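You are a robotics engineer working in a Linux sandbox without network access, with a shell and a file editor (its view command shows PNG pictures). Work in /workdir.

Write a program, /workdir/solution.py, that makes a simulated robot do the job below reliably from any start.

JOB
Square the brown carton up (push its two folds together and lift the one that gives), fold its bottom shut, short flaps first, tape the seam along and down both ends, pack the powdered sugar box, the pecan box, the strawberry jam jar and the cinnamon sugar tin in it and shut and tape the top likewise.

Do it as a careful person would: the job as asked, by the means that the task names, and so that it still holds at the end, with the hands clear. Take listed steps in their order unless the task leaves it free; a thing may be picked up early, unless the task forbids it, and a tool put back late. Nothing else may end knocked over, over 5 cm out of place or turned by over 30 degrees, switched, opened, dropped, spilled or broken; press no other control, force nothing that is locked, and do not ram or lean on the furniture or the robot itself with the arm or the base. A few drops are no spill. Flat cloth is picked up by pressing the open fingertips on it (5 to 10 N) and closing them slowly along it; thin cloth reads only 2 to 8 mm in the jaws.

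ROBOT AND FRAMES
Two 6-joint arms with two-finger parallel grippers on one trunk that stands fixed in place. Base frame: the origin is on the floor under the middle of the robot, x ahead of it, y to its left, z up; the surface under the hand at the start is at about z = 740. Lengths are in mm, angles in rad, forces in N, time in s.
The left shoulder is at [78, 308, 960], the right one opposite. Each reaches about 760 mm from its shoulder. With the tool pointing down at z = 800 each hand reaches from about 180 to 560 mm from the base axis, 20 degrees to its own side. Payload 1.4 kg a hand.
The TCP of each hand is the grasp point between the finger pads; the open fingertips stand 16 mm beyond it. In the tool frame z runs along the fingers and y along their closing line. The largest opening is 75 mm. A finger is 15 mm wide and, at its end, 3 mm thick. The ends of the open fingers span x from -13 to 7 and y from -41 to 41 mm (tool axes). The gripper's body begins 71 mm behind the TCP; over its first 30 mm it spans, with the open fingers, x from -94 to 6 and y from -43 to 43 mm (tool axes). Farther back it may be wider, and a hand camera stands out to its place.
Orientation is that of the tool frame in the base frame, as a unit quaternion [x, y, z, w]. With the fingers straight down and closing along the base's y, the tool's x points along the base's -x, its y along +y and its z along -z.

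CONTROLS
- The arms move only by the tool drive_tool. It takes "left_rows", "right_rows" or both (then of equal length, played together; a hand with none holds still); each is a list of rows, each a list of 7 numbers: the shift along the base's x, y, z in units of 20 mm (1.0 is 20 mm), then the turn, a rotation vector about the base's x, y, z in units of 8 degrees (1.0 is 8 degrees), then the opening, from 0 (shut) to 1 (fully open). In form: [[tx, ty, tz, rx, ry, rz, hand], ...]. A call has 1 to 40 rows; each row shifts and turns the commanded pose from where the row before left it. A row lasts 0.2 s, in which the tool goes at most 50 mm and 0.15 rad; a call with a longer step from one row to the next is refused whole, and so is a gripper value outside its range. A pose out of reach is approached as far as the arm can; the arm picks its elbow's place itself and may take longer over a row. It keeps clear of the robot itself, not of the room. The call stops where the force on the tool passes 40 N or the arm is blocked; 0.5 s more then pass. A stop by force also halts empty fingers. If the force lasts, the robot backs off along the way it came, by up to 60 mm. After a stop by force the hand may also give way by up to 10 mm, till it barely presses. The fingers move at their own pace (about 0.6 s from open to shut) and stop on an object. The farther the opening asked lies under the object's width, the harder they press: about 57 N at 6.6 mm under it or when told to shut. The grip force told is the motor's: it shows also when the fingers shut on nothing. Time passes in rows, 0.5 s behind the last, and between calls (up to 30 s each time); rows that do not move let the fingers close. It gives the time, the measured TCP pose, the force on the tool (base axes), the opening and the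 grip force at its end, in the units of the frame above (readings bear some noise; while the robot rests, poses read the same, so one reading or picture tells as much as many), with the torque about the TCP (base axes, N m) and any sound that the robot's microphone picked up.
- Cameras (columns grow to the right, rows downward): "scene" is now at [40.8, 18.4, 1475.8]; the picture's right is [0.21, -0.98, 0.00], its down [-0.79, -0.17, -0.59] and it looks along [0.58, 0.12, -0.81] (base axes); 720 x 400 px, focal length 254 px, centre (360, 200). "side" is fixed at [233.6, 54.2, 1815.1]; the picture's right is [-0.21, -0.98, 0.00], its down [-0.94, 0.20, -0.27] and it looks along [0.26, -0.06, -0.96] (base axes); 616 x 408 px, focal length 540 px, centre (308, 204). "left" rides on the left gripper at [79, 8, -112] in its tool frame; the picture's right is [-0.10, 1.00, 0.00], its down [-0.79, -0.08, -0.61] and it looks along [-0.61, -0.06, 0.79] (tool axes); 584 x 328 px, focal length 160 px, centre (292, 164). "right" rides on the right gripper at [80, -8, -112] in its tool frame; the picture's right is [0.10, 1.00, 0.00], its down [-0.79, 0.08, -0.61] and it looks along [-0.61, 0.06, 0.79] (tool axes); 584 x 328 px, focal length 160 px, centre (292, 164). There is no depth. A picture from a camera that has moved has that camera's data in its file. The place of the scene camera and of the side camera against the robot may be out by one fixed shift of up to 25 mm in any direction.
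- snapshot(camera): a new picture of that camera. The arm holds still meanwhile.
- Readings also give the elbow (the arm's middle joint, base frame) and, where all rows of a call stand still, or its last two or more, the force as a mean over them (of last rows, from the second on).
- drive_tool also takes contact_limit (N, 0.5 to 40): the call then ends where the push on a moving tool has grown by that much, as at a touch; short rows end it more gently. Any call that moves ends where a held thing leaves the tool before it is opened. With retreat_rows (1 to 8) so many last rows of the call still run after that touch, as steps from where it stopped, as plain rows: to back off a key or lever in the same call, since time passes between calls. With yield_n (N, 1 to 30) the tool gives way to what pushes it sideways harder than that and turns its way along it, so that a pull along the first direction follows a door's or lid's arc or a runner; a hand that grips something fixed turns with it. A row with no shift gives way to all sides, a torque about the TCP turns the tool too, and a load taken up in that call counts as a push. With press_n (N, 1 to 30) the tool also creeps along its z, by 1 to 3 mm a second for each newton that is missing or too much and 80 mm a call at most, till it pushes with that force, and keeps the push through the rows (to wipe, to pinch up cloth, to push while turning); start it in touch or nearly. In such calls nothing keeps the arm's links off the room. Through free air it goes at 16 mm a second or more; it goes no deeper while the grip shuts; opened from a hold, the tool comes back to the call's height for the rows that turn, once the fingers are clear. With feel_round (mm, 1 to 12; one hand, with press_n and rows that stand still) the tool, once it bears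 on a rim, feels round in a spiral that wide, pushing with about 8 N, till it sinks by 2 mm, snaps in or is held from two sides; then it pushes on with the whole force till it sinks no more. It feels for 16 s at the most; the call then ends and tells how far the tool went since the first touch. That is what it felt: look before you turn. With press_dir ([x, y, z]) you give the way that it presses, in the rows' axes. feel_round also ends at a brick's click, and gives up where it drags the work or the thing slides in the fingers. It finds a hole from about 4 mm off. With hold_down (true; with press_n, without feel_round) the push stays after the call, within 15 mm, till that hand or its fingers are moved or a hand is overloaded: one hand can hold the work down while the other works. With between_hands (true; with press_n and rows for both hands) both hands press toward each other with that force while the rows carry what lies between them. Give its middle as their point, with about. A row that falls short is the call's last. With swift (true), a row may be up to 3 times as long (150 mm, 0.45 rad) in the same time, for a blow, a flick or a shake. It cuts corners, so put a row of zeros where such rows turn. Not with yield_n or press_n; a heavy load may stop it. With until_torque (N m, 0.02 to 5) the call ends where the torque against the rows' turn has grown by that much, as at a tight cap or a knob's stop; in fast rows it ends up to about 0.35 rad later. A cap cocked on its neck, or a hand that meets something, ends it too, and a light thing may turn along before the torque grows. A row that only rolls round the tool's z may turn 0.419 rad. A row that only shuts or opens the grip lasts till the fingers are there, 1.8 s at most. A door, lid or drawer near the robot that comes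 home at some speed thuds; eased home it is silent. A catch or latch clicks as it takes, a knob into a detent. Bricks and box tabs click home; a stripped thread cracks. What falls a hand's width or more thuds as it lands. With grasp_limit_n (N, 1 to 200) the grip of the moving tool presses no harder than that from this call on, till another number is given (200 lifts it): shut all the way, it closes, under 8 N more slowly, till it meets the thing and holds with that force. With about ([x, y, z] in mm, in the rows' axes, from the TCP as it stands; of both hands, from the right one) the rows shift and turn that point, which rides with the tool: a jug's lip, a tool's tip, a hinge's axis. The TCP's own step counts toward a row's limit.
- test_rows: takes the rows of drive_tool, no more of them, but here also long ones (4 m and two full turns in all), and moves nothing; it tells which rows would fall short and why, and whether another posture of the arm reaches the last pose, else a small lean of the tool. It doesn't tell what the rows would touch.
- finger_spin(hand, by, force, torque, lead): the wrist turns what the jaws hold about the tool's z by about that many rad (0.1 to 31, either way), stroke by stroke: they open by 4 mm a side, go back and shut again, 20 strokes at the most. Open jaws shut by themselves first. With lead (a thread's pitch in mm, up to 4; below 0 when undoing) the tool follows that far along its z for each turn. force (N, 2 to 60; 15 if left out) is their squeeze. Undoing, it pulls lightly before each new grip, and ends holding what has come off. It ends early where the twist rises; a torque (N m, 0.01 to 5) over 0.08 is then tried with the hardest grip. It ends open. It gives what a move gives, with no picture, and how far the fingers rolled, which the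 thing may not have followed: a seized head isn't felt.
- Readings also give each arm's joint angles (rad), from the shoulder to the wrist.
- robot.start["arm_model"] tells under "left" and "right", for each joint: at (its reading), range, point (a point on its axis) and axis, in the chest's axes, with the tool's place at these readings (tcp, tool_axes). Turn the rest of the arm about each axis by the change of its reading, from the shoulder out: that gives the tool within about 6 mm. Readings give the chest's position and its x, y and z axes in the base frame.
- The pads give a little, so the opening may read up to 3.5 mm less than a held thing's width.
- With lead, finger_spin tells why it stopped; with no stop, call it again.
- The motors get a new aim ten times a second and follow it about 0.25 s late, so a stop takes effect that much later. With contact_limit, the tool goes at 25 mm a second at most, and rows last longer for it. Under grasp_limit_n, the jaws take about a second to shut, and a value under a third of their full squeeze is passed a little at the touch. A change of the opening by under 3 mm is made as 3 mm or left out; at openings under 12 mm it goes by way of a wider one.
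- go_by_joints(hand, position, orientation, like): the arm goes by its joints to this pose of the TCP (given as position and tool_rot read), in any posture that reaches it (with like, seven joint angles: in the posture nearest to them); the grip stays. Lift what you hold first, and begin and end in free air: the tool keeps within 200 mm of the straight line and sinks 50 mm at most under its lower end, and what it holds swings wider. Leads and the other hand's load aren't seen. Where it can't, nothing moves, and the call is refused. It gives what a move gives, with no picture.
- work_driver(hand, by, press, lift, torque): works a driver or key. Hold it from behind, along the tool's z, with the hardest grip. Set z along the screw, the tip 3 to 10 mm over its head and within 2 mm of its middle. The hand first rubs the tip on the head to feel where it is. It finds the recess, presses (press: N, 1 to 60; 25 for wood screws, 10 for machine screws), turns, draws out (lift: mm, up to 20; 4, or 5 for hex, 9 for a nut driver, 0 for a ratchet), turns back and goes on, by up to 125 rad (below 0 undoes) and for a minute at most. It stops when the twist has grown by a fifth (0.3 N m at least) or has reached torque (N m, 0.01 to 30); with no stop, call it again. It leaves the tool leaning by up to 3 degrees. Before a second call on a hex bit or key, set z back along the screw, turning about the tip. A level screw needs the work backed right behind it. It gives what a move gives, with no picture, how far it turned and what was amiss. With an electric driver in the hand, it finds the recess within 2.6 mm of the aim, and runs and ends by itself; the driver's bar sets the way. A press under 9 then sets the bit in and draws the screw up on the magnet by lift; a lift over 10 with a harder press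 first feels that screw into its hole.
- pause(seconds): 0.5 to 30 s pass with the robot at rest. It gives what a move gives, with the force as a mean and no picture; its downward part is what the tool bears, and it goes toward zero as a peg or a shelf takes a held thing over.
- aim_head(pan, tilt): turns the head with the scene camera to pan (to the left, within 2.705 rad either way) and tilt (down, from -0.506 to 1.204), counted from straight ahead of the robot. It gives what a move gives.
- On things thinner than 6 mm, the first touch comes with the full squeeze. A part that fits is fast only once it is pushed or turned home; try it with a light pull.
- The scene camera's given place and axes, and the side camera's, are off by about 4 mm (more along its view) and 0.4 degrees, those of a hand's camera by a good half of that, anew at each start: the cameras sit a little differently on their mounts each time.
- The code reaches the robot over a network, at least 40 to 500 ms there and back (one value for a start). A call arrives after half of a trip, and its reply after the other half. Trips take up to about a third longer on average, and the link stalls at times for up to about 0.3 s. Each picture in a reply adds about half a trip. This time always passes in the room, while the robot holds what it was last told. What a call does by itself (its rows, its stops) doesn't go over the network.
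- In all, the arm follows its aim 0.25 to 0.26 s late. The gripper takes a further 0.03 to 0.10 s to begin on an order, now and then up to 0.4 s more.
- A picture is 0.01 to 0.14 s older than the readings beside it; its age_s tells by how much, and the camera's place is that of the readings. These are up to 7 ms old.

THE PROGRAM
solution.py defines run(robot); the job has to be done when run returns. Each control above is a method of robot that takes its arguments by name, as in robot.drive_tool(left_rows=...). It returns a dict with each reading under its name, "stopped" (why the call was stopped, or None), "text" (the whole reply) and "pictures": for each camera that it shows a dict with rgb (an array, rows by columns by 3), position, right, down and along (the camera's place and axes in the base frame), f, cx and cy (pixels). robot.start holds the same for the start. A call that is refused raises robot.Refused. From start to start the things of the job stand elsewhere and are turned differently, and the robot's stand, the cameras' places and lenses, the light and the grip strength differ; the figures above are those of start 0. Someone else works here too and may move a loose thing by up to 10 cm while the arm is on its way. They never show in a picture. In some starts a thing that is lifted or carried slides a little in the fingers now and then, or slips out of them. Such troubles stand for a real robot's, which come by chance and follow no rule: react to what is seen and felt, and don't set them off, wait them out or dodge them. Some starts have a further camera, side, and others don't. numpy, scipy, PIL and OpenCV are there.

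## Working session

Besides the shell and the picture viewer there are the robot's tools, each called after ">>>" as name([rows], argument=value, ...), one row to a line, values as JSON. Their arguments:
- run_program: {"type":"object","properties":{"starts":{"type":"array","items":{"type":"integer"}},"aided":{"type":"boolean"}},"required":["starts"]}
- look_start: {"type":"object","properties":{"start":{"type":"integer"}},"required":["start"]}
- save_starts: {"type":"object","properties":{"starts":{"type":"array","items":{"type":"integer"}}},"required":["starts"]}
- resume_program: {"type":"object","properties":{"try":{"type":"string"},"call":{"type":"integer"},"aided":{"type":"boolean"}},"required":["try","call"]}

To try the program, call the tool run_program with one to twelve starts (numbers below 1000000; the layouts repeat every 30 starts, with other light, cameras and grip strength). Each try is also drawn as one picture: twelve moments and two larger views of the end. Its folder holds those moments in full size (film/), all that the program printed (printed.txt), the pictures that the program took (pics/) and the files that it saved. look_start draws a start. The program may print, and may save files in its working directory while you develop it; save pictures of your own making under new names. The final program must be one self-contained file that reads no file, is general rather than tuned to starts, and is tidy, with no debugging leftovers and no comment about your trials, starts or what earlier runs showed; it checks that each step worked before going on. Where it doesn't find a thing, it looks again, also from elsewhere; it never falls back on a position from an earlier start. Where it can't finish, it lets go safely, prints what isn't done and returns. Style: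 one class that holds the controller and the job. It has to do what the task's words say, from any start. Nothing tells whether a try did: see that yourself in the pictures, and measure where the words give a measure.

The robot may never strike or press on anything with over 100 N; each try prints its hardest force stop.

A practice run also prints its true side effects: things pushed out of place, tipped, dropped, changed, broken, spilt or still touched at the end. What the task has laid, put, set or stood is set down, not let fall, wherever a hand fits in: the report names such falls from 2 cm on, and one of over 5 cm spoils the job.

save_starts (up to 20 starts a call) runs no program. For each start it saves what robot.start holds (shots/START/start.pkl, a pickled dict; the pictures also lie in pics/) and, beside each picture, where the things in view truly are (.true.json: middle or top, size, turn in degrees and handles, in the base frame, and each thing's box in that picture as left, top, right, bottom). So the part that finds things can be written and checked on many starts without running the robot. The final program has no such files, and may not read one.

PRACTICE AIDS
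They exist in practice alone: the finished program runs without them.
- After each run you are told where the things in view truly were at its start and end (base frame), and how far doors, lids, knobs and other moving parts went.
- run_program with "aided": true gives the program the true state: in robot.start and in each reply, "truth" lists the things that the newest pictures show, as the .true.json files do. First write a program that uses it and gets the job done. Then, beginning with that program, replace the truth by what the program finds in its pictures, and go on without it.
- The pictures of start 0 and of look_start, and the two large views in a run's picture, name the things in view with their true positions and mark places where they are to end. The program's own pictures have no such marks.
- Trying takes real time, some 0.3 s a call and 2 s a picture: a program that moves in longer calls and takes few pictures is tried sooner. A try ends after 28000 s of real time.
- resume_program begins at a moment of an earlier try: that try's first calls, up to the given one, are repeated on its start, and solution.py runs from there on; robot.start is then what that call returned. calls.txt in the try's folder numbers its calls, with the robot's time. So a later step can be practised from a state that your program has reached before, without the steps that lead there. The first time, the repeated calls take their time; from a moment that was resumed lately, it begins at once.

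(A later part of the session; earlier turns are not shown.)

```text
truly, at the end (base frame, mm): brown carton middle [488.0, -193.0, 797.0], turned -58.0 degrees; powdered sugar box middle [423.0, -281.0, 765.0], turned -143.0 degrees; brown carton inside top [428.0, -232.0, 748.0], turned -58.0 degrees; pecan box middle [372.0, -210.0, 763.0], turned 35.0 degrees; strawberry jam jar middle [467.0, -256.0, 769.0], turned -47.0 degrees; cinnamon sugar tin middle [418.0, -184.0, 767.0], turned 132.0 degrees; brown carton back top flap middle [395.0, -247.0, 853.0], turned to 89.7 degrees (shut 90.0, open 0.0); brown carton right top flap middle [463.0, -285.0, 849.0], turned to 89.7 degrees (shut 90.0, open 0.0); brown carton back wall middle [365.0, -267.0, 797.0], turned to 88.2 degrees (shut 90.0, open 0.0); brown carton right wall middle [481.0, -316.0, 797.0], turned to 91.8 degrees (shut 90.0, open 0.0); brown carton front top flap middle [458.0, -212.0, 853.0], turned to 89.8 degrees (shut 90.0, open 0.0); brown carton left top flap middle [390.0, -175.0, 849.0], turned to 89.7 degrees (shut 90.0, open 0.0); brown carton back bottom flap middle [395.0, -247.0, 742.0], turned to 90.0 degrees (shut 90.0, open 0.0); red tape gun middle [550.0, -469.0, 769.0], turned 30.0 degrees; brown carton left wall middle [372.0, -144.0, 797.0], turned to 91.8 degrees (shut 90.0, open 0.0); toppings tray middle [498.0, 260.0, 746.0], turned -46.0 degrees
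truly, parts that move: brown carton left bottom flap turns from 90 (shut) to 0 (open) degrees: 0 at the start, 0 to 157.5 on the way, 89.7 at the end; brown carton front bottom flap turns from 90 (shut) to 0 (open) degrees: 0 at the start, -0.1 to 90.4 on the way, 90 at the end; brown carton left wall turns from 90 (shut) to 0 (open) degrees: 2 at the start, 2 to 135 on the way, 91.8 at the end; brown carton back bottom flap turns from 90 (shut) to 0 (open) degrees: 0 at the start, -4.2 to 90.4 on the way, 90 at the end; brown carton left top flap turns from 90 (shut) to 0 (open) degrees: 0 at the start, -1.6 to 150.1 on the way, 89.7 at the end; brown carton back wall turns from 90 (shut) to 0 (open) degrees: 178 at the start, 45 to 178 on the way, 88.2 at the end; brown carton front top flap turns from 90 (shut) to 0 (open) degrees: 0 at the start, -1.5 to 90.4 on the way, 89.8 at the end; brown carton back top flap turns from 90 (shut) to 0 (open) degrees: 0 at the start, -7.3 to 90.4 on the way, 89.7 at the end
The carton is packed, and taped at both ends.
fith@0 meha@6 lata@22 sqca@41 stca@81 fosh@96 fosh@113 folo@127 tabo@199 tabo@245 tabo@337 tuca@363 path@386 path@406 path@439 path@462 path@491 path@530 path@562 path@586 fosh@614 fosh@630 folo@647 tato@720 tato@791 tato@887 puta@891 end@914 real 1141s cpu 104 | c 427,-230,57 yaw -58 th 88

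start 92: the program ran to its end; ended at 2173 s after 1093 calls; force stops 0; side effects: none; picture: runs/103_start92/film.png
truly, at the start (base frame, mm): brown carton middle [414.0, -271.0, 742.0], turned -99.0 degrees; powdered sugar box middle [472.0, -14.0, 762.0], turned 45.0 degrees; brown carton inside top [365.0, -263.0, 813.0], turned -99.0 degrees; pecan box middle [540.0, 54.0, 760.0], turned 45.0 degrees; strawberry jam jar middle [403.0, 56.0, 766.0], turned 45.0 degrees; cinnamon sugar tin middle [471.0, 123.0, 764.0], turned 45.0 degrees; yellow napkin middle [436.0, 499.0, 764.0], its own corners [[403.0, 529.0, 741.0], [424.0, 381.0, 745.0], [465.0, 525.0, 799.0], [444.0, 623.0, 729.0]], 22% lying open; brown carton left bottom flap middle [332.0, -228.0, 748.0], turned to 0.0 degrees (shut 90.0, open 0.0); brown carton front bottom flap middle [323.0, -257.0, 742.0], turned to 0.0 degrees (shut 90.0, open 0.0); brown carton left wall middle [418.0, -242.0, 748.0], turned to 2.0 degrees (shut 90.0, open 0.0); brown carton back bottom flap middle [301.0, -395.0, 751.0], turned to 0.0 degrees (shut 90.0, open 0.0); brown carton left top flap middle [505.0, -256.0, 748.0], turned to 0.0 degrees (shut 90.0, open 0.0); brown carton back wall middle [391.0, -410.0, 751.0], turned to 178.0 degrees (shut 90.0, open 0.0); brown carton front top flap middle [504.0, -286.0, 742.0], turned to 0.0 degrees (shut 90.0, open 0.0); brown carton back top flap middle [482.0, -424.0, 751.0], turned to 0.0 degrees (shut 90.0, open 0.0); toppings tray middle [472.0, 54.0, 746.0], turned 45.0 degrees
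truly, at the end (base frame, mm): brown carton middle [488.0, -189.0, 798.0], turned -63.0 degrees; powdered sugar box middle [414.0, -287.0, 765.0], turned 22.0 degrees; brown carton inside top [424.0, -222.0, 748.0], turned -63.0 degrees; pecan box middle [370.0, -203.0, 763.0], turned -149.0 degrees; strawberry jam jar middle [465.0, -261.0, 769.0], turned 15.0 degrees; cinnamon sugar tin middle [434.0, -162.0, 767.0], turned -59.0 degrees; brown carton right top flap middle [455.0, -283.0, 849.0], turned to 89.7 degrees (shut 90.0, open 0.0); brown carton back top flap middle [394.0, -242.0, 853.0], turned to 89.8 degrees (shut 90.0, open 0.0); yellow napkin middle [436.0, 499.0, 764.0], its own corners [[403.0, 529.0, 741.0], [424.0, 381.0, 745.0], [465.0, 525.0, 799.0], [444.0, 623.0, 729.0]], 22% lying open; brown carton back wall middle [362.0, -258.0, 797.0], turned to 91.9 degrees (shut 90.0, open 0.0); brown carton right wall middle [472.0, -314.0, 797.0], turned to 88.1 degrees (shut 90.0, open 0.0); brown carton front top flap middle [456.0, -205.0, 853.0], turned to 90.0 degrees (shut 90.0, open 0.0); red tape gun middle [450.0, -612.0, 769.0], turned 13.0 degrees; brown carton left top flap middle [396.0, -164.0, 849.0], turned to 89.7 degrees (shut 90.0, open 0.0); brown carton back bottom flap middle [394.0, -242.0, 742.0], turned to 89.9 degrees (shut 90.0, open 0.0); brown carton left wall middle [378.0, -133.0, 797.0], turned to 88.1 degrees (shut 90.0, open 0.0)
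truly, parts that move: brown carton left bottom flap turns from 90 (shut) to 0 (open) degrees: 0 at the start, -0.1 to 154.8 on the way, 89.7 at the end; brown carton front bottom flap turns from 90 (shut) to 0 (open) degrees: 0 at the start, -1.6 to 90.4 on the way, 89.9 at the end; brown carton left wall turns from 90 (shut) to 0 (open) degrees: 2 at the start, 2 to 135 on the way, 88.1 at the end; brown carton back bottom flap turns from 90 (shut) to 0 (open) degrees: 0 at the start, -4.1 to 90.4 on the way, 89.9 at the end; brown carton left top flap turns from 90 (shut) to 0 (open) degrees: 0 at the start, -0.4 to 148.1 on the way, 89.7 at the end; brown carton back wall turns from 90 (shut) to 0 (open) degrees: 178 at the start, 45 to 178 on the way, 91.9 at the end; brown carton front top flap turns from 90 (shut) to 0 (open) degrees: 0 at the start, -2.2 to 90.4 on the way, 90 at the end; brown carton back top flap turns from 90 (shut) to 0 (open) degrees: 0 at the start, -1.9 to 90.4 on the way, 89.8 at the end
Trouble with "fold the long bottom flaps": stopped in row 6 (right hand): the held thing left the tool; the commanded pose is now the measured one
Trouble with "tape the bottom": stopped in row 7 (right hand): the held thing left the tool; the commanded pose is now the measured one
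Trouble with "pack the things": the left hand has lost what it held
Trouble with "fold the long top flaps": stopped in row 6 (right hand): the held thing left the tool; the commanded pose is now the measured one
The carton is packed, and taped at both ends.
fith@0 meha@6 lata@22 sqca@43 stca@83 fosh@117 fosh@132 folo@147! fica@225 fita@226 folo@228 tabo@288 tabo@333! fica@388 fita@389 tabo@391 tabo@444 tuca@466 path@489 path@519! fica@539 path@540 path@571 path@597 path@626 path@652 fosh@677 fosh@693 fosh@709 fosh@725 fosh@740 folo@755! fica@814 fita@815 folo@817 tato@899 tato@943 tato@1069 puta@1073 end@1093 real 1421s cpu 136 | c 425,-224,57 yaw -63 th 92

start 50: the program ran to its end; ended at 1171 s after 558 calls; force stops 0; side effects: none; picture: runs/103_start50/film.png
truly, at the start (base frame, mm): brown carton middle [483.0, -237.0, 742.0], turned -68.0 degrees; powdered sugar box middle [450.0, 59.0, 762.0], turned 176.0 degrees; brown carton inside top [437.0, -256.0, 813.0], turned -68.0 degrees; pecan box middle [355.0, 66.0, 760.0], turned 176.0 degrees; strawberry jam jar middle [444.0, -39.0, 766.0], turned 176.0 degrees; cinnamon sugar tin middle [348.0, -32.0, 764.0], turned 176.0 degrees; brown carton left bottom flap middle [391.0, -242.0, 748.0], turned to 0.0 degrees (shut 90.0, open 0.0); brown carton front bottom flap middle [399.0, -272.0, 742.0], turned to 0.0 degrees (shut 90.0, open 0.0); brown carton left wall middle [471.0, -209.0, 748.0], turned to 2.0 degrees (shut 90.0, open 0.0); brown carton back bottom flap middle [452.0, -401.0, 751.0], turned to 0.0 degrees (shut 90.0, open 0.0); yellow napkin middle [486.0, 499.0, 764.0], its own corners [[453.0, 529.0, 741.0], [474.0, 381.0, 745.0], [515.0, 525.0, 799.0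], [494.0, 623.0, 729.0]], 22% lying open; brown carton back wall middle [536.0, -366.0, 751.0], turned to 178.0 degrees (shut 90.0, open 0.0); brown carton left top flap middle [552.0, -176.0, 748.0], turned to 0.0 degrees (shut 90.0, open 0.0); brown carton front top flap middle [567.0, -202.0, 742.0], turned to 0.0 degrees (shut 90.0, open 0.0); toppings tray middle [399.0, 14.0, 746.0], turned 176.0 degrees; brown carton back top flap middle [621.0, -331.0, 751.0], turned to 0.0 degrees (shut 90.0, open 0.0)
truly, at the end (base frame, mm): brown carton middle [374.0, -264.0, 798.0], turned 121.0 degrees; powdered sugar box middle [446.0, -173.0, 765.0], turned -151.0 degrees; brown carton inside top [436.0, -227.0, 748.0], turned 121.0 degrees; pecan box middle [493.0, -246.0, 763.0], turned -145.0 degrees; strawberry jam jar middle [444.0, -39.0, 766.0], turned 176.0 degrees; cinnamon sugar tin middle [444.0, -271.0, 767.0], turned 173.0 degrees; brown carton front top flap middle [375.0, -264.0, 890.0], turned to -0.1 degrees (shut 90.0, open 0.0); brown carton left top flap middle [490.0, -316.0, 885.0], turned to -1.5 degrees (shut 90.0, open 0.0); brown carton left wall middle [490.0, -316.0, 798.0], turned to 91.3 degrees (shut 90.0, open 0.0); yellow napkin middle [486.0, 499.0, 764.0], its own corners [[453.0, 529.0, 741.0], [474.0, 381.0, 745.0], [515.0, 525.0, 799.0], [494.0, 623.0, 729.0]], 22% lying open; brown carton back top flap middle [500.0, -192.0, 889.0], turned to -0.5 degrees (shut 90.0, open 0.0); brown carton right top flap middle [384.0, -141.0, 885.0], turned to -0.9 degrees (shut 90.0, open 0.0); brown carton front bottom flap middle [405.0, -246.0, 742.0], turned to 89.9 degrees (shut 90.0, open 0.0); brown carton left bottom flap middle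 [472.0, -285.0, 746.0], turned to 89.7 degrees (shut 90.0, open 0.0); brown carton back wall middle [499.0, -193.0, 797.0], turned to 88.7 degrees (shut 90.0, open 0.0); brown carton right wall middle [384.0, -141.0, 798.0], turned to 91.3 degrees (shut 90.0, open 0.0)
truly, parts that move: brown carton left bottom flap turns from 90 (shut) to 0 (open) degrees: 0 at the start, 0 to 157.7 on the way, 89.7 at the end; brown carton front bottom flap turns from 90 (shut) to 0 (open) degrees: 0 at the start, -1.9 to 90.4 on the way, 89.9 at the end; brown carton left wall turns from 90 (shut) to 0 (open) degrees: 2 at the start, 2 to 135 on the way, 91.3 at the end; brown carton back bottom flap turns from 90 (shut) to 0 (open) degrees: 0 at the start, -5.2 to 90.4 on the way, 89.7 at the end; brown carton back wall turns from 90 (shut) to 0 (open) degrees: 178 at the start, 45 to 178 on the way, 88.7 at the end; brown carton left top flap turns from 90 (shut) to 0 (open) degrees: 0 at the start, -1.6 to 1.8 on the way, -1.5 at the end; brown carton front top flap turns from 90 (shut) to 0 (open) degrees: 0 at the start, -1.2 to 1.7 on the way, -0.1 at the end; brown carton back top flap turns from 90 (shut) to 0 (open) degrees: 0 at the start, -0.5 to 2.1 on the way, -0.5 at the end
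Trouble with "pack the things": the left hand cannot reach where it has to go
Trouble with "pack the things": the left hand cannot reach where it has to go
Trouble with "pack the things": the left hand cannot reach where it has to go
Trouble with "pack the things": the left hand cannot reach where it has to go
Trouble with "pack the things": the left hand cannot reach where it has to go
Trouble with "pack the things": the left hand cannot reach where it has to go
fith@0 meha@6 lata@22 sqca@39 stca@104 fosh@135 fosh@150 folo@166 tabo@254 tabo@295 tabo@382 tuca@386 path@408 path@447 path@475 path@494 path@523 path@546! fica@548 path@549! fica@550 path@551! fica@552 path@553! fica@554 path@555! fica@556 path@557! end@558 real 769s cpu 88 | c 437,-229,58 yaw -59 th 89
```

```bash
cd /workdir; ls; wc -l src/*.py; cat tools/lg.sh; ls runs | tail -15
```

```text
dev
pics
runs
shots
solution.py
src
src_090
src_091
src_092
src_093
src_094
src_095
src_096
src_097
src_100
src_103
start0
tools
view
   257 src/a_head.py
   364 src/b_ctl.py
   252 src/c_see.py
   309 src/c_things.py
   342 src/d_open.py
   164 src/e_flaps.py
   198 src/f_tape.py
    96 src/g_flip.py
   149 src/h_pack.py
    89 src/z_main.py
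  2220 total
#!/bin/bash
# lg.sh run start from to : log lines of calls from..to without travels
awk -v a=${3:-0} -v b=${4:-99999} '/^#/{n=substr($1,2)+0} n>=a&&n<=b' /workdir/runs/$1_start$2/log.txt | grep -v "travel:[a-z_]* |[^>]*$" | cut -c1-${5:-190}
100_start76
100_start81
100_start86
101_start53
102_start81
103_start50
103_start53
103_start55
103_start57
103_start58
103_start59
103_start63
103_start76
103_start86
103_start92
```

```bash
cd /workdir; cat src/a_head.py
```

```text
"""Squares a flat carton, folds and tapes its bottom, packs four things, and shuts and tapes its top.

Lengths are in mm, angles in degrees and forces in N, all in the robot's base frame. In the
carton's own frame X runs along its length to the right, Y away from the robot and z up.
"""
import math
from functools import reduce
from itertools import product
from types import SimpleNamespace as Record

import cv2
import numpy as np
from scipy.linalg import block_diag
from scipy.ndimage import map_coordinates
from scipy.spatial.transform import Rotation


class Trouble(Exception):
    """A step has not gone as it should."""


def vec(*parts):
    return np.array(parts, float)


def unit(v):
    return np.asarray(v, float) / np.linalg.norm(v)


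def sin(angle):
    return math.sin(math.radians(angle))


def cos(angle):
    return math.cos(math.radians(angle))


def atan2(y, x):
    return math.degrees(math.atan2(y, x))


def wrap(angle, period=360):
    return (angle + period / 2) % period - period / 2


def rot_x(a):
    return np.array([[1, 0, 0], [0, cos(a), -sin(a)], [0, sin(a), cos(a)]])


def rot_y(a):
    return np.array([[cos(a), 0, sin(a)], [0, 1, 0], [-sin(a), 0, cos(a)]])


def rot_z(a):
    return np.array([[cos(a), -sin(a), 0], [sin(a), cos(a), 0], [0, 0, 1]])


def turn_of(rot):
    """The rotation vector of a matrix, in degrees."""
    return np.degrees(Rotation.from_matrix(rot).as_rotvec())


def turned(turn):
    """The matrix of a rotation vector in degrees."""
    return Rotation.from_rotvec(np.radians(turn)).as_matrix()


def frame(z, x):
    """Axes with the given z, and x as near to the given one as can be."""
    z = unit(z)
    x = unit(x - z * (x @ z))
    return np.column_stack([x, np.cross(z, x), z])


def tool(heading, tilt, camera):
    """Fingers down, the camera toward one heading, then the tips swung by tilt toward another."""
    return rot_z(heading) @ rot_y(-tilt) @ rot_z(camera - heading) @ np.diag([1., -1, -1])


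def way(point=None, rot=None, at=(0, 0, 0), grip=None, force=None):
    """A waypoint: the tool's own point `at` comes to `point` and pushes there with `force`.

    What is left out stays as it was.
    """
    return Record(point=point, rot=rot, at=vec(*at), grip=grip, force=force)


def changed(record, **changes):
    return Record(**{**vars(record), **changes})


def moved(w, shift=0, **changes):
    return changed(w, **{'point': w.point + shift, **changes})


def block(origin, rot, low, high):
    """A solid box as (middle, axes, half sizes)."""
    low, high = vec(*low), vec(*high)
    return origin + rot @ (low + high) / 2, rot, np.abs(high - low) / 2


def edge_points(middle, axes, half):
    """Points along the edges of a box."""
    grid = np.array(list(product(*(np.linspace(-h, h, math.ceil(h / 9) + 1) for h in half))))
    return middle + grid[(np.abs(grid) >= half - 1e-6).sum(1) >= 2] @ axes.T


def box_plates(middle, axes, half):
    """The faces of a box. A plate is its middle, two half sides, and whether it is round and whether printed."""
    sides = axes.T * half[:, None]
    return np.array([(middle + sign * sides[k], sides[k - 1], sides[k - 2], ZERO)
                     for k in range(3) for sign in (1, -1)])


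def disc_plates(middle, radius, printed=False):
    """A level disc."""
    return np.array([(middle, (radius, 0, 0), (0, radius, 0), (1, printed, 0))], float)


def can_plates(foot, radius, height):
    """The side and the top of an upright cylinder."""
    side = np.array([((radius * .99, 0, height / 2), (0, radius * .197, 0), (0, 0, height / 2), ZERO)])
    return np.vstack([disc_plates(foot + UP * height, radius),
                      *(placed(side, foot, rot_z(angle)) for angle in np.arange(0, 360, 22.5))])


def placed(plates, origin, axes):
    """Plates that are given in a frame with this origin and these axes."""
    result = plates.copy()
    result[:, :3] = plates[:, :3] @ axes.T
    result[:, 0] += origin
    return result


def shifted(plates, pivot, move):
    """Plates turned about a pivot and shifted; the move is a shift and a rotation vector."""
    rot = turned(move[3:])
    return placed(plates, pivot - rot @ pivot + move[:3], rot)


def tube_plates(middle, axes, shear, upper, lower, flat):
    """The carton's outer faces: four walls round the z of the axes, the flaps, and a flat one's slits."""
    x, y, z = axes.T
    slant, right, corner = x * cos(shear) + y * sin(shear), x * sin(shear) - y * cos(shear), CARD * sin(shear)
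    walls = dict(left=(-100 * x, -right, slant, 70, 54.5), right=(100 * x, right, slant, 70, 54.5),
                 near=(-70 * slant, -y, x, 100, 56.5), far=(70 * slant, y, x, 100, 56.5))
    plates = [(middle + place + out * CARD, side * (half + corner), z * high, ZERO)
              for place, out, side, half, high in walls.values()]
    for sign, flaps in ((1, upper), (-1, lower)):
        for name, (place, out, side, half, high) in walls.items():
            reach = (sign * z * cos(flaps[name]) - out * sin(flaps[name])) * (high + 14.5) / 2
            plates.append((middle + place + out * CARD + sign * z * high + reach, side * half, reach, ZERO))
        if flat:
            plates.append((middle - 100 * x + 70 * slant + y * (CARD + .3) + sign * z * 91, x * 2, z * 35, (0, 1, 0)))
    return np.array(plates)


def first_hit(plates, origin, rays):
    """How far along each ray the nearest plate lies, and which one it is."""
    sides = np.stack([plates[:, 1], plates[:, 2], np.cross(plates[:, 1], plates[:, 2])], 2)
    dual = np.linalg.inv(sides)
    start, run = dual @ (origin - plates[:, 0])[:, :, None], dual @ rays.T
    far = -start[:, 2] / (run[:, 2] + 1e-15)
    a, b = (np.abs(start[:, k] + far * run[:, k]) for k in (0, 1))
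    inside = np.where(plates[:, 3, :1] > 0, np.hypot(a, b), np.maximum(a, b)) <= 1
    far = np.where(inside & (far > 12), far, 1e6)
    return far.min(0), far.argmin(0)


UP, ZERO, LEVEL = vec(0, 0, 1), vec(0, 0, 0), np.eye(3)
TABLE = 740.
HANDS = ('left', 'right')

# The arms: joint ranges, joint stiffness (N m/rad), the tool's axes at the wrist, the fingertips.
LOW, HIGH = vec(-148, -88, 2, -88, -88, -118), vec(148, 118, 168, 88, 88, 118)
LOWEST_AIM = LOW + vec(1, 1, 16, .5, .5, .5)
STIFFNESS = vec(80, 80, 80, 10, 10, 10)
FARTHEST_LEAD = 100.
FLANGE = rot_y(90)
TIP = vec(-3, 0, 16)
OPEN = 75.

# The carton between its creases, its card, its flaps' creases above the table, its shear when flat.
LENGTH, WIDTH, FLAP, CARD = 204., 144., 71.5, 3.8
HINGE_INVERTED, HINGE_UPRIGHT = 178.5, 109.
FLAT = 2
SIDES = ('left', 'right', 'near', 'far')
STRAIGHT, SHUT = dict.fromkeys(SIDES, 0), dict.fromkeys(SIDES, 90)

# From this angle on, a long flap is pressed down from above rather than taken in the fingers.
LEANING = 42

# The tape gun as it lies, x along its handle toward the roller: its parts and the roller's middle.
GUN_PARTS = (((-153, -28, 16), (-20, -6, 42)), ((-21, -46, 0), (87, 62, 58)),
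             ((87, -63, 0), (154, -22, 58)))
ROLLER = vec(143, -52, 29)

# Its red handle and core, and the tool's pose on the handle for taping and for just moving it.
GUN_RED = np.vstack([box_plates(*block(ZERO, LEVEL, (-153, -28, 14), (-27, -7, 44))),
                     disc_plates(vec(33, 8, 54), 37.5)])
TAPING_HOLD = way(vec(-50, -17, 29), rot_y(-22) @ frame(-UP, vec(1, 0, 0)))
MOVING_HOLDS = [way(vec(-68, -17, 29), tool(0, tilt, camera))
                for tilt, camera in ((42, 180), (28, 180), (12, 180), (12, 0), (-15, 0))]

# Blends of log red, green and blue in which things stand out from whatever is round them.
TINTS = dict(card=(-.4, -.4, -.2), blue=(-.6, 0, .6), green=(-.6, 1, -.4), red=(1, -1, 0), white=(-.5, -.2, .7),
             tape=(.7, 0, -.7))
BROWN, ANY_COLOUR = 'card tape', 'card tape red'

# Things by name: size, the radius of a round one's label, the tints of its face and edges, the turns to search.
THINGS = {'powdered sugar box': ((50, 80, 36), 0, 'blue', ANY_COLOUR, 180),
          'pecan box': ((48, 76, 32), 0, 'green', ANY_COLOUR, 180),
          'strawberry jam jar': ((50, 50, 44), 19, 'white', ANY_COLOUR, 0),
          'cinnamon sugar tin': ((55, 55, 40), 22.5, 'red', ANY_COLOUR, 0),
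          'tray': ((202, 202, 10), 0, 'white', 'white', 90),
          'tape gun': ((307, 125, 58), 0, 'red', 'red', 360)}

# The head's pan and tilt (rad) for the work, and for looking elsewhere.
GLANCES = ((-.25, .95), (.25, 1.1), (-.6, .8))

# Where the right hand looks for the tape gun.
LOOKOUT = way(vec(400, -540, 960), tool(-20, 15, 160))

# Edges: how many directions are told apart, the slope of a faint one, and the grey level lost in grain.
DIRECTIONS, FAINT, DARK = 12, .012, 50

# How far off the scene camera's pose and the joints' zeros may be, and a hand besides that.
SCENE_DOUBT, JOINT_DOUBT = (15, 15, 15, .4, .4, .4), (.8, .8, 1.2, 2, 2, 3.5)
HAND_DOUBT = vec(3, 3, 3, .9, .9, .9)


class Packer:
    """The controller of both arms, the cameras' measurements and the job."""

    def __init__(self, robot):
        self.robot = robot
        self.reply = robot.start
        self.arm = {}
        for hand, side in zip(HANDS, (1, -1)):
            arm = self.arm[hand] = Record(
                side=side, base=vec(*self.reply['chest position']) + vec(60, 300 * side, 0),
                grip=min(OPEN, self.reply[hand + '_grip_width']), at=ZERO, bias=ZERO, offset=np.zeros(6),
                weight=None, cargo=[], outline=[], trim=np.zeros(6))
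            self.take_over(hand)
        self.scene_error = np.zeros(6)
        self.doubt = np.diag(np.square(SCENE_DOUBT + JOINT_DOUBT * 2))
        *self.things, self.tray, self.gun = (
            Record(name=name, size=vec(*size), disc=disc, tint=tint, edges=edges, period=period, foot=None, yaw=0,
                   held=None, done=False, grasp=None, relay=None)
            for name, (size, disc, tint, edges, period) in THINGS.items())
        for thing, end in zip(self.things, (-1, 1, -1, 1)):
            thing.end = end
        self.gun.home = self.gun.rest = self.gun.hold = None
        self.edge = self.carton = self.spot = None
        self.shapes, self.views, self.folded = {}, {}, []
        self.calibrated = self.gun.seen = False
        self.sealed = self.attempt = self.lost = self.veer = 0
```

```bash
cd /workdir; cat src/b_ctl.py
```

```text
    # ------------------------------------------------------------------ the arms' model

    def solve(self, hand, point, rot):
        """The joint angles for a TCP pose, and how many degrees they keep from their limits."""
        wrist = point - rot @ vec(44, 0, 166.3) - self.arm[hand].base
        yaw = atan2(wrist[1], wrist[0])
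        local = rot_z(-yaw) @ rot @ FLANGE.T
        swing = math.degrees(math.asin(np.clip(local[1, 0], -1, 1)))
        pitch = wrap(atan2(-local[2, 0], local[0, 0]) - 60) + 60
        rest = rot_z(-swing) @ rot_y(-pitch) @ local
        out = math.hypot(wrist[0], wrist[1]) - 20 - 74 * cos(pitch)
        up = wrist[2] + 74 * sin(pitch)
        span, upper, fore = math.hypot(out, up), 264, 252.3
        bend = math.degrees(math.acos(np.clip(
            (span ** 2 - upper ** 2 - fore ** 2) / (2 * upper * fore), -1, 1)))
        shoulder = atan2(out, up) - atan2(fore * sin(bend), upper + fore * cos(bend))
        elbow = bend + 13.76
        q = vec(yaw, shoulder, elbow, pitch + 90 - shoulder - elbow, swing,
                atan2(rest[2, 1], rest[1, 1]))
        stretch = bend - 10 - max(0, span - upper - fore)
        motors = q - self.arm[hand].offset
        return q, min((motors - LOW).min(), (HIGH - motors).min(), stretch / 2, 160 - elbow)

    def forward(self, hand, q):
        """The TCP pose for these joint angles, with each joint's place and axis."""
        place, rot, places, axes = self.arm[hand].base, LEVEL, [], []
        chain = ((rot_z, 2, 0, (20, 0, 0)), (rot_y, 1, 0, (0, 0, 264)),
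                 (rot_y, 1, -90, (245, 0, 60)), (rot_y, 1, 0, (74, 0, 0)),
                 (rot_z, 2, 0, (0, 0, 0)), (rot_x, 0, 0, (166.3, 0, -44)))
        for angle, (about, axis, zero, link) in zip(q, chain):
            places.append(place)
            axes.append(rot[:, axis])
            rot = rot @ about(angle + zero)
            place = place + rot @ link
        return place, rot @ FLANGE, np.array(places), np.array(axes)

    def torques(self, hand, q, force, at):
        """The joint torques (N m) that push with a force at a point of the tool."""
        point, rot, places, axes = self.forward(hand, q)
        return np.cross(axes, point + rot @ at - places) @ force / 1000

    def lag(self, hand, q, torque):
        """How far each joint trails its command for friction, and how far it sags."""
        point, rot, places, axes = self.forward(hand, q)
        middles = [*(places[1:4] + places[2:5]) / 2, point + rot @ vec(-40, 0, -115)]
        masses = (1.3, 1., .5, 1.)
        lever = np.zeros(6)
        for j in (1, 2, 3):
            arm = sum(m * (c - places[j]) for m, c in zip(masses[j - 1:], middles[j - 1:]))
            lever[j] = np.cross(arm, -UP) @ axes[j] / 1000
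        friction = vec(.33, .77, .26, 1.23, 1, .89)
        friction += vec(0, .95, 1.45, 2.25, 0, 0) * np.abs(lever - torque / 9.8)
        return friction, vec(0, -.35 * lever[1], -.1, 0, 0, 0)

    # ------------------------------------------------------------------ moving

    def call(self, control, **arguments):
        reply = getattr(self.robot, control)(**arguments)
        if 'left_position' in reply:
            self.reply = reply
        return reply

    def reading(self, hand):
        """The TCP pose as the motors tell it."""
        return (vec(*self.reply[hand + '_position']),
                Rotation.from_quat(self.reply[hand + '_tool_rot']).as_matrix())

    def joints(self, hand):
        """The joint angles, put right by what the cameras have shown."""
        q, side = np.degrees(self.reply[hand + '_joint angles']), self.arm[hand].side
        return vec(-side * q[0], q[1], q[3], q[4], side * (q[5] - 90), -side * q[6]) + self.arm[hand].offset

    def pose(self, hand):
        """The TCP pose as it truly is."""
        point, rot = self.forward(hand, self.joints(hand))[:2]
        return point + self.arm[hand].bias, rot

    def width(self, hand):
        return self.reply[hand + '_grip_width']

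    def where(self, hand):
        """Where the hand's working point has got to."""
        point, rot = self.pose(hand)
        return point + rot @ self.arm[hand].at

    def aim(self, hand):
        """The waypoint that the hand was last sent to."""
        arm = self.arm[hand]
        point, rot = self.forward(hand, arm.q)[:2]
        return way(point + rot @ arm.at + arm.bias, rot, arm.at, arm.grip, arm.force)

    def take_over(self, hand):
        """Goes on from where the hand is, as the robot does after a stop."""
        arm = self.arm[hand]
        arm.q, arm.command, arm.force = self.joints(hand), self.reading(hand), ZERO
        arm.slack, arm.push, arm.trim = np.zeros(6), np.zeros(6), np.zeros(6)

    def posture(self, hand, w):
        return self.solve(hand, w.point - w.rot @ w.at - self.arm[hand].bias, w.rot)

    def leg(self, hand, start, end, shares, by_joints):
        """Joint angles along a straight leg, or along one that is straight in the joints."""
        first, last = self.posture(hand, start)[0], self.posture(hand, end)[0]
        if by_joints:
            return [first + (last - first) * u for u in shares]
        origin = start.point + start.rot @ (end.at - start.at)
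        turn = turn_of(end.rot @ start.rot.T)
        return [self.posture(hand, way(origin + (end.point - origin) * u,
                                       turned(turn * u) @ start.rot, end.at))[0] for u in shares]

    def go(self, pace=25, rows=1, rest=1, by_joints=False, squeeze=None, **ways):
        """Takes each named hand through its waypoints, in step; pace is in mm a row."""
        ways = {hand: w if isinstance(w, list) else [w] for hand, w in ways.items()}
        now = {hand: self.aim(hand) for hand in ways}
        plan = {hand: [] for hand in ways}
        for k in range(max(map(len, ways.values()))):
            goal, count = {}, rows
            for hand, stops in ways.items():
                w, old = stops[min(k, len(stops) - 1)], now[hand]
                given = {key: value for key, value in vars(w).items() if value is not None}
                goal[hand] = new = Record(**{**vars(old), **given})
                if w.point is None:
                    new.at = old.at
                poses = [self.forward(hand, q)[:2] for q in
                         self.leg(hand, old, new, np.linspace(0, 1, 5), by_joints)]
                for (p0, r0), (p1, r1) in zip(poses, poses[1:]):
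                    count = max(count, 4 * np.linalg.norm(p1 - p0) / pace,
                                4 * np.linalg.norm(turn_of(r1 @ r0.T)) / min(7, 2.5 + pace / 8))
                count = max(count, np.linalg.norm(new.force - old.force) / 2.5)
            count = math.ceil(count - 1e-3)
            shares = np.arange(1, count + 1) / count
            for hand, new in goal.items():
                old = now[hand]
                plan[hand] += [(q, new.grip, old.force + (new.force - old.force) * u, new.at)
                               for q, u in zip(self.leg(hand, old, new, shares, by_joints), shares)]
            now = goal
        self.play(plan, rest, squeeze)

    def row(self, hand, q, grip, force, at):
        """One row toward these joint angles, leading them by friction, sag and the wanted push."""
        arm = self.arm[hand]
        torque = self.torques(hand, q, force, at)
        if arm.weight:
            torque = torque + self.torques(hand, q, UP * arm.weight[0], arm.weight[1])
        push = np.degrees(torque / STIFFNESS)
        if force.any():
            lead = self.forward(hand, q + 1.15 * push)[0] - self.forward(hand, q)[0]
            push = push * min(1, FARTHEST_LEAD / np.linalg.norm(lead))
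        arm.slack = np.clip(arm.slack + (q - arm.q + .3 * (push - arm.push)) / .12, -1, 1)
        arm.trim = arm.trim * np.exp(-np.abs(q - arm.q) / 2)
        arm.q, arm.push, arm.grip, arm.force, arm.at = q, push, grip, force, at
        friction, sag = self.lag(hand, q, torque)
        wanted = q - arm.offset + arm.slack * friction + sag + arm.trim + push
        point, rot = self.forward(hand, np.clip(wanted, LOWEST_AIM, HIGH - .5))[:2]
        shift, turn = point - arm.command[0], turn_of(rot @ arm.command[1].T)
        share = min(1, 49 / (np.linalg.norm(shift) + 1e-9), 8.4 / (np.linalg.norm(turn) + 1e-9))
        arm.command = arm.command[0] + shift * share, turned(turn * share) @ arm.command[1]
        return [*map(float, shift * share / 20), *map(float, turn * share / 8), float(grip / OPEN)]

    def play(self, plan, rest, squeeze):
        """Sends a plan in calls of 40 rows at most. A flap that slips off a finger is no stop."""
        plan = {hand: steps + steps[-1:] * rest for hand, steps in plan.items()}
        limit = {} if squeeze is None else {'grasp_limit_n': squeeze}
        total, sent, slips = len(next(iter(plan.values()))), 0, 0
        while sent < total:
            rows = {hand + '_rows': [self.row(hand, *step) for step in steps[sent:sent + 40]]
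                    for hand, steps in plan.items()}
            stop = self.call('drive_tool', **rows, **limit)['stopped'] or ''
            lost = [hand for hand in HANDS if self.arm[hand].cargo and self.width(hand) < 12]
            if 'left the tool' in stop and slips < 3 and not lost:
                sent += int(stop.split('row')[1].split()[0].strip(':,')) - 1
                for hand in HANDS:
                    arm = self.arm[hand]
                    arm.command = self.reading(hand)
                    steps = plan.get(hand, [(arm.q, arm.grip, arm.force, arm.at)] * total)
                    plan[hand] = steps[:sent] + steps[sent:sent + 1] * 2 + steps[sent:]
                total, slips = total + 2, slips + 1
            elif stop or 'out of reach' in self.reply['text']:
                for hand in HANDS if stop else plan:
                    self.take_over(hand)
                raise Trouble(stop.split('(the')[0] or 'a pose is out of reach')
            elif lost:
                raise Trouble(f'the {lost[0]} hand has lost what it held')
            else:
                sent += 40

    def settle(self, *hands):
        """Trims the command of hands in free air till they read what was asked."""
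        for _ in range(3):
            plan = {}
            for hand in hands:
                arm = self.arm[hand]
                error = np.clip(arm.q, LOWEST_AIM + arm.offset + .5, HIGH + arm.offset - 1) - self.joints(hand)
                miss = np.linalg.norm(self.where(hand) - self.aim(hand).point)
                if miss > 2 or np.abs(error).max() > .7:
                    large, ahead = np.abs(error) > .15, error * arm.slack > .9 * np.abs(error)
                    arm.trim = np.where(large, np.where(ahead, np.clip(arm.trim + error, -4, 4), 0), arm.trim)
                    arm.slack = np.where(large, np.sign(error), arm.slack)
                    plan[hand] = [(arm.q, arm.grip, arm.force, arm.at)]
            if not plan:
                return
            self.play(plan, 2, None)

    def step(self, hand, shift, pace=15, **changes):
        self.go(pace, **{hand: moved(self.aim(hand), shift, **changes)})

    # ------------------------------------------------------------------ keeping clear

    def shape(self, hand, grip):
        """The hand as boxes and as points on them, in the tool's axes."""
        half = round(grip / 6) * 3
        if (hand, half) not in self.shapes:
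            rail, lens = 65 - half * .58, 8 * self.arm[hand].side
            parts = [((-94, -rail, -101), (6, rail, -71)), ((-77, -33, -200), (-11, 33, -101)),
                     ((-11, lens - 6, -140), (70, lens + 6, -118)),
                     ((70, lens - 14, -136), (103, lens + 14, -103))]
            points = [point for part in parts for point in edge_points(*block(ZERO, LEVEL, *part))]
            for side, back in product((1, -1), (0, 10, 20, 32, 45, 59, 73, 87)):
                wide, thick = 13 + .93 * max(0, back - 5), half + 3 + .2 * back
                points += [(x, side * thick, 16 - back) for x in np.linspace(-wide, 7, 3)]
                if back in (20, 45, 87):
                    parts.append(((-wide, side * half, 16 - back), (7, side * thick, 16 - back * .4)))
            self.shapes[hand, half] = parts, np.array(points)
        return self.shapes[hand, half]

    def hand_blocks(self, hand, w=None, cargo=True):
        """A hand and its forearm as an obstacle, where it is or at a waypoint."""
        w = w or self.aim(hand)
        point = w.point - w.rot @ w.at
        blocks = [block(point, w.rot, *part) for part in self.shape(hand, w.grip or 0)[0]]
        places, axes = self.forward(hand, self.posture(hand, w)[0])[2:]
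        for a, b in (places[2:4], places[3:5], (places[4] + axes[4] * 45, places[4] + axes[4] * 78)):
            blocks.append(block(a, frame(b - a, vec(.01, .02, 1)), (-42, -42, -20),
                                (42, 42, np.linalg.norm(b - a) + 20)))
        return blocks + [(point + w.rot @ middle, w.rot @ axes, half)
                         for middle, axes, half in self.arm[hand].cargo if cargo]

    def load(self, hand, blocks=(), weight=None):
        """Notes what the hand now carries: boxes of the room, and their weight with its point."""
        w, arm = self.aim(hand), self.arm[hand]
        point = w.point - w.rot @ w.at
        arm.cargo = [((middle - point) @ w.rot, w.rot.T @ axes, half) for middle, axes, half in blocks]
        arm.outline = [edge_points(*part) for part in arm.cargo]
        arm.weight = weight and (weight[0], (weight[1] - point) @ w.rot)

    @staticmethod
    def thing_block(thing):
        return block(thing.foot, rot_z(thing.yaw), thing.size * vec(-.5, -.5, 0), thing.size * vec(.5, .5, 1))

    def room(self, carton=True, but=None):
        """What stands about, as boxes: table, leaflet, trunk, tray, things, tape gun and carton."""
        blocks = [block(ZERO, LEVEL, (self.edge, -900, 600), (1200, 900, TABLE)),
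                  block(vec(self.edge + 400, 0, TABLE), rot_y(12), (0, -560, 0), (300, 200, 320)),
                  block(ZERO, LEVEL, (-200, -480, 925), (176, 480, 950))]
        blocks += [self.thing_block(thing) for thing in (self.tray, *self.things)
                   if thing is not but and not thing.held and not thing.done]
        if self.gun is not but and not self.gun.held:
            blocks += [block(self.gun.foot, rot_z(self.gun.yaw), *part) for part in GUN_PARTS]
        return blocks + (self.carton_blocks() if carton else [])

    @staticmethod
    def gaps(points, blocks):
        """Each point's distance from the nearest box, below 0 inside."""
        middles, axes, halves = map(np.array, zip(*blocks))
        out = np.abs((points[None] - middles[:, None]) @ axes) - halves[:, None]
        return (np.linalg.norm(np.maximum(out, 0), axis=2) + np.minimum(out.max(2), 0)).min(0)

    def clearance(self, hand, q, grip, blocks, bare=0, cargo=True):
        """The least gap between arm and boxes, or hand and upper arm, but for so many mm of the fingertips."""
        point, rot, places, axes = self.forward(hand, q)
        points = self.shape(hand, grip)[1]
        points = np.vstack([points[points[:, 2] <= 16 - bare], *self.arm[hand].outline * cargo])
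        points = point + self.arm[hand].bias + points @ rot.T
        links = np.vstack([np.linspace(places[2], places[3], 7), places[4] + axes[4] * 62])
        gaps, upper = self.gaps(np.vstack([points, links]), blocks), unit(places[2] - places[1])
        beside = points - places[1] - np.clip((points - places[1]) @ upper, 0, 264)[:, None] * upper
        return min(gaps[:-8].min(), (gaps[-8:] - (42, 40, 37, 33, 29, 25, 22, 36)).min(),
                   np.linalg.norm(beside, axis=1).min() - 55)

    def rate(self, hand, ways, blocks=None, bare=25, floor=-1e9):
        """How well a hand can take these waypoints: the least of its reach and its clearance."""
        postures = [self.posture(hand, w) for w in ways]
        worth = min(1.5 * margin for _, margin in postures)
        for w, (q, _) in zip(ways, postures):
            if worth > floor and w.force is not None:
                led = q - self.arm[hand].offset + np.degrees(self.torques(hand, q, w.force, w.at) / STIFFNESS)
                worth = min(worth, 3 * (led - LOW).min() + 6, 3 * (HIGH - led).min() + 6)
            if worth > floor and blocks:
                worth = min(worth, self.clearance(hand, q, w.grip or 0, blocks, bare, False))
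        return worth

    def choose(self, hand, options, blocks=None, bare=25, enough=20):
        """The first option (name, waypoints) that rates well enough, else the best, with its rate."""
        best = (-1e9, None, None)
        for name, ways in options:
            worth = self.rate(hand, ways, blocks, bare, best[0])
            if worth > best[0]:
                best = (worth, name, ways)
                if worth >= enough:
                    break
        return best

    def travel(self, hand, goal, pace=40):
        """Goes to a waypoint in free air, round whatever is in the way."""
        self.arm[hand].bias = ZERO
        blocks = self.room() + self.hand_blocks(HANDS[hand == 'left'])
        start = self.aim(hand)
        goal = moved(goal, force=ZERO, grip=start.grip if goal.grip is None else goal.grip)
        first, (last, margin) = self.posture(hand, start)[0], self.posture(hand, goal)
        if margin < -15:
            raise Trouble(f'the {hand} hand cannot reach where it has to go')
        ends = [self.clearance(hand, q, goal.grip, blocks) for q in (first, last)]

        def raised(q, by):
            """The arm drawn up and in at its shoulder and elbow."""
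            return q + vec(0, -by, -.2 * by, .2 * by, 0, 0)

        middle, best = (first + last) / 2, (-1e9, None)
        routes = [[]] + [[raised(middle, by)] for by in (8, 16, 26)]
        for by in (6, 14, 24):
            routes += [[raised(first, by)], [raised(last, by)], [raised(first, by), raised(last, by)],
                       [raised(first, by), raised(middle, by + 10), raised(last, by)]]
        for route in routes:
            stops = [first, *route, last]
            path = np.vstack([np.linspace(a, b, 2 + int(np.abs(b - a).max() / 6))
                              for a, b in zip(stops, stops[1:])])
            points = np.array([self.forward(hand, q)[0] for q in path])
            worth = 0
            for q, point in zip(path, points):
                wanted = min(30, *(gap + .25 * np.linalg.norm(point - end) - 1
                                   for gap, end in zip(ends, points[[0, -1]])))
                worth = min(worth, self.clearance(hand, q, goal.grip, blocks) - wanted)
                if worth < best[0]:
                    break
            if worth > best[0]:
                best = (worth, route)
            if worth >= 0:
                break
        vias = [way(*self.forward(hand, q)[:2], grip=goal.grip, force=ZERO) for q in best[1]]
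        self.go(pace, by_joints=True, **{hand: vias + [goal]})

    def aside(self, hand):
        """A place for a hand out of the scene camera's view of the work."""
        side = self.arm[hand].side
        return way(vec(330, 440 * side, 990), tool(20 * side, 20, 180 + 20 * side))

    def park(self, *hands):
        for hand in hands:
            if np.linalg.norm(self.aim(hand).point - self.aside(hand).point) > 30:
                self.travel(hand, self.aside(hand))

    def flee(self, hand):
        """Has the robot find its own way aside for an empty hand that is stuck close to its trunk."""
        goal = self.aside(hand)
        if not self.arm[hand].cargo and np.linalg.norm(self.where(hand) - goal.point) > 60:
            self.call('go_by_joints', hand=hand, position=goal.point.tolist(),
                      orientation=Rotation.from_matrix(goal.rot).as_quat().tolist())
            self.take_over(hand)

    def let_go(self, **shifts):
        """Ends all pushing where these hands are, and draws them off by the given shifts."""
        here = {hand: changed(self.aim(hand), point=self.where(hand), force=ZERO) for hand in shifts}
        self.go(12, **{hand: [w, moved(w, shifts[hand] / 5), moved(w, shifts[hand])] for hand, w in here.items()})
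```

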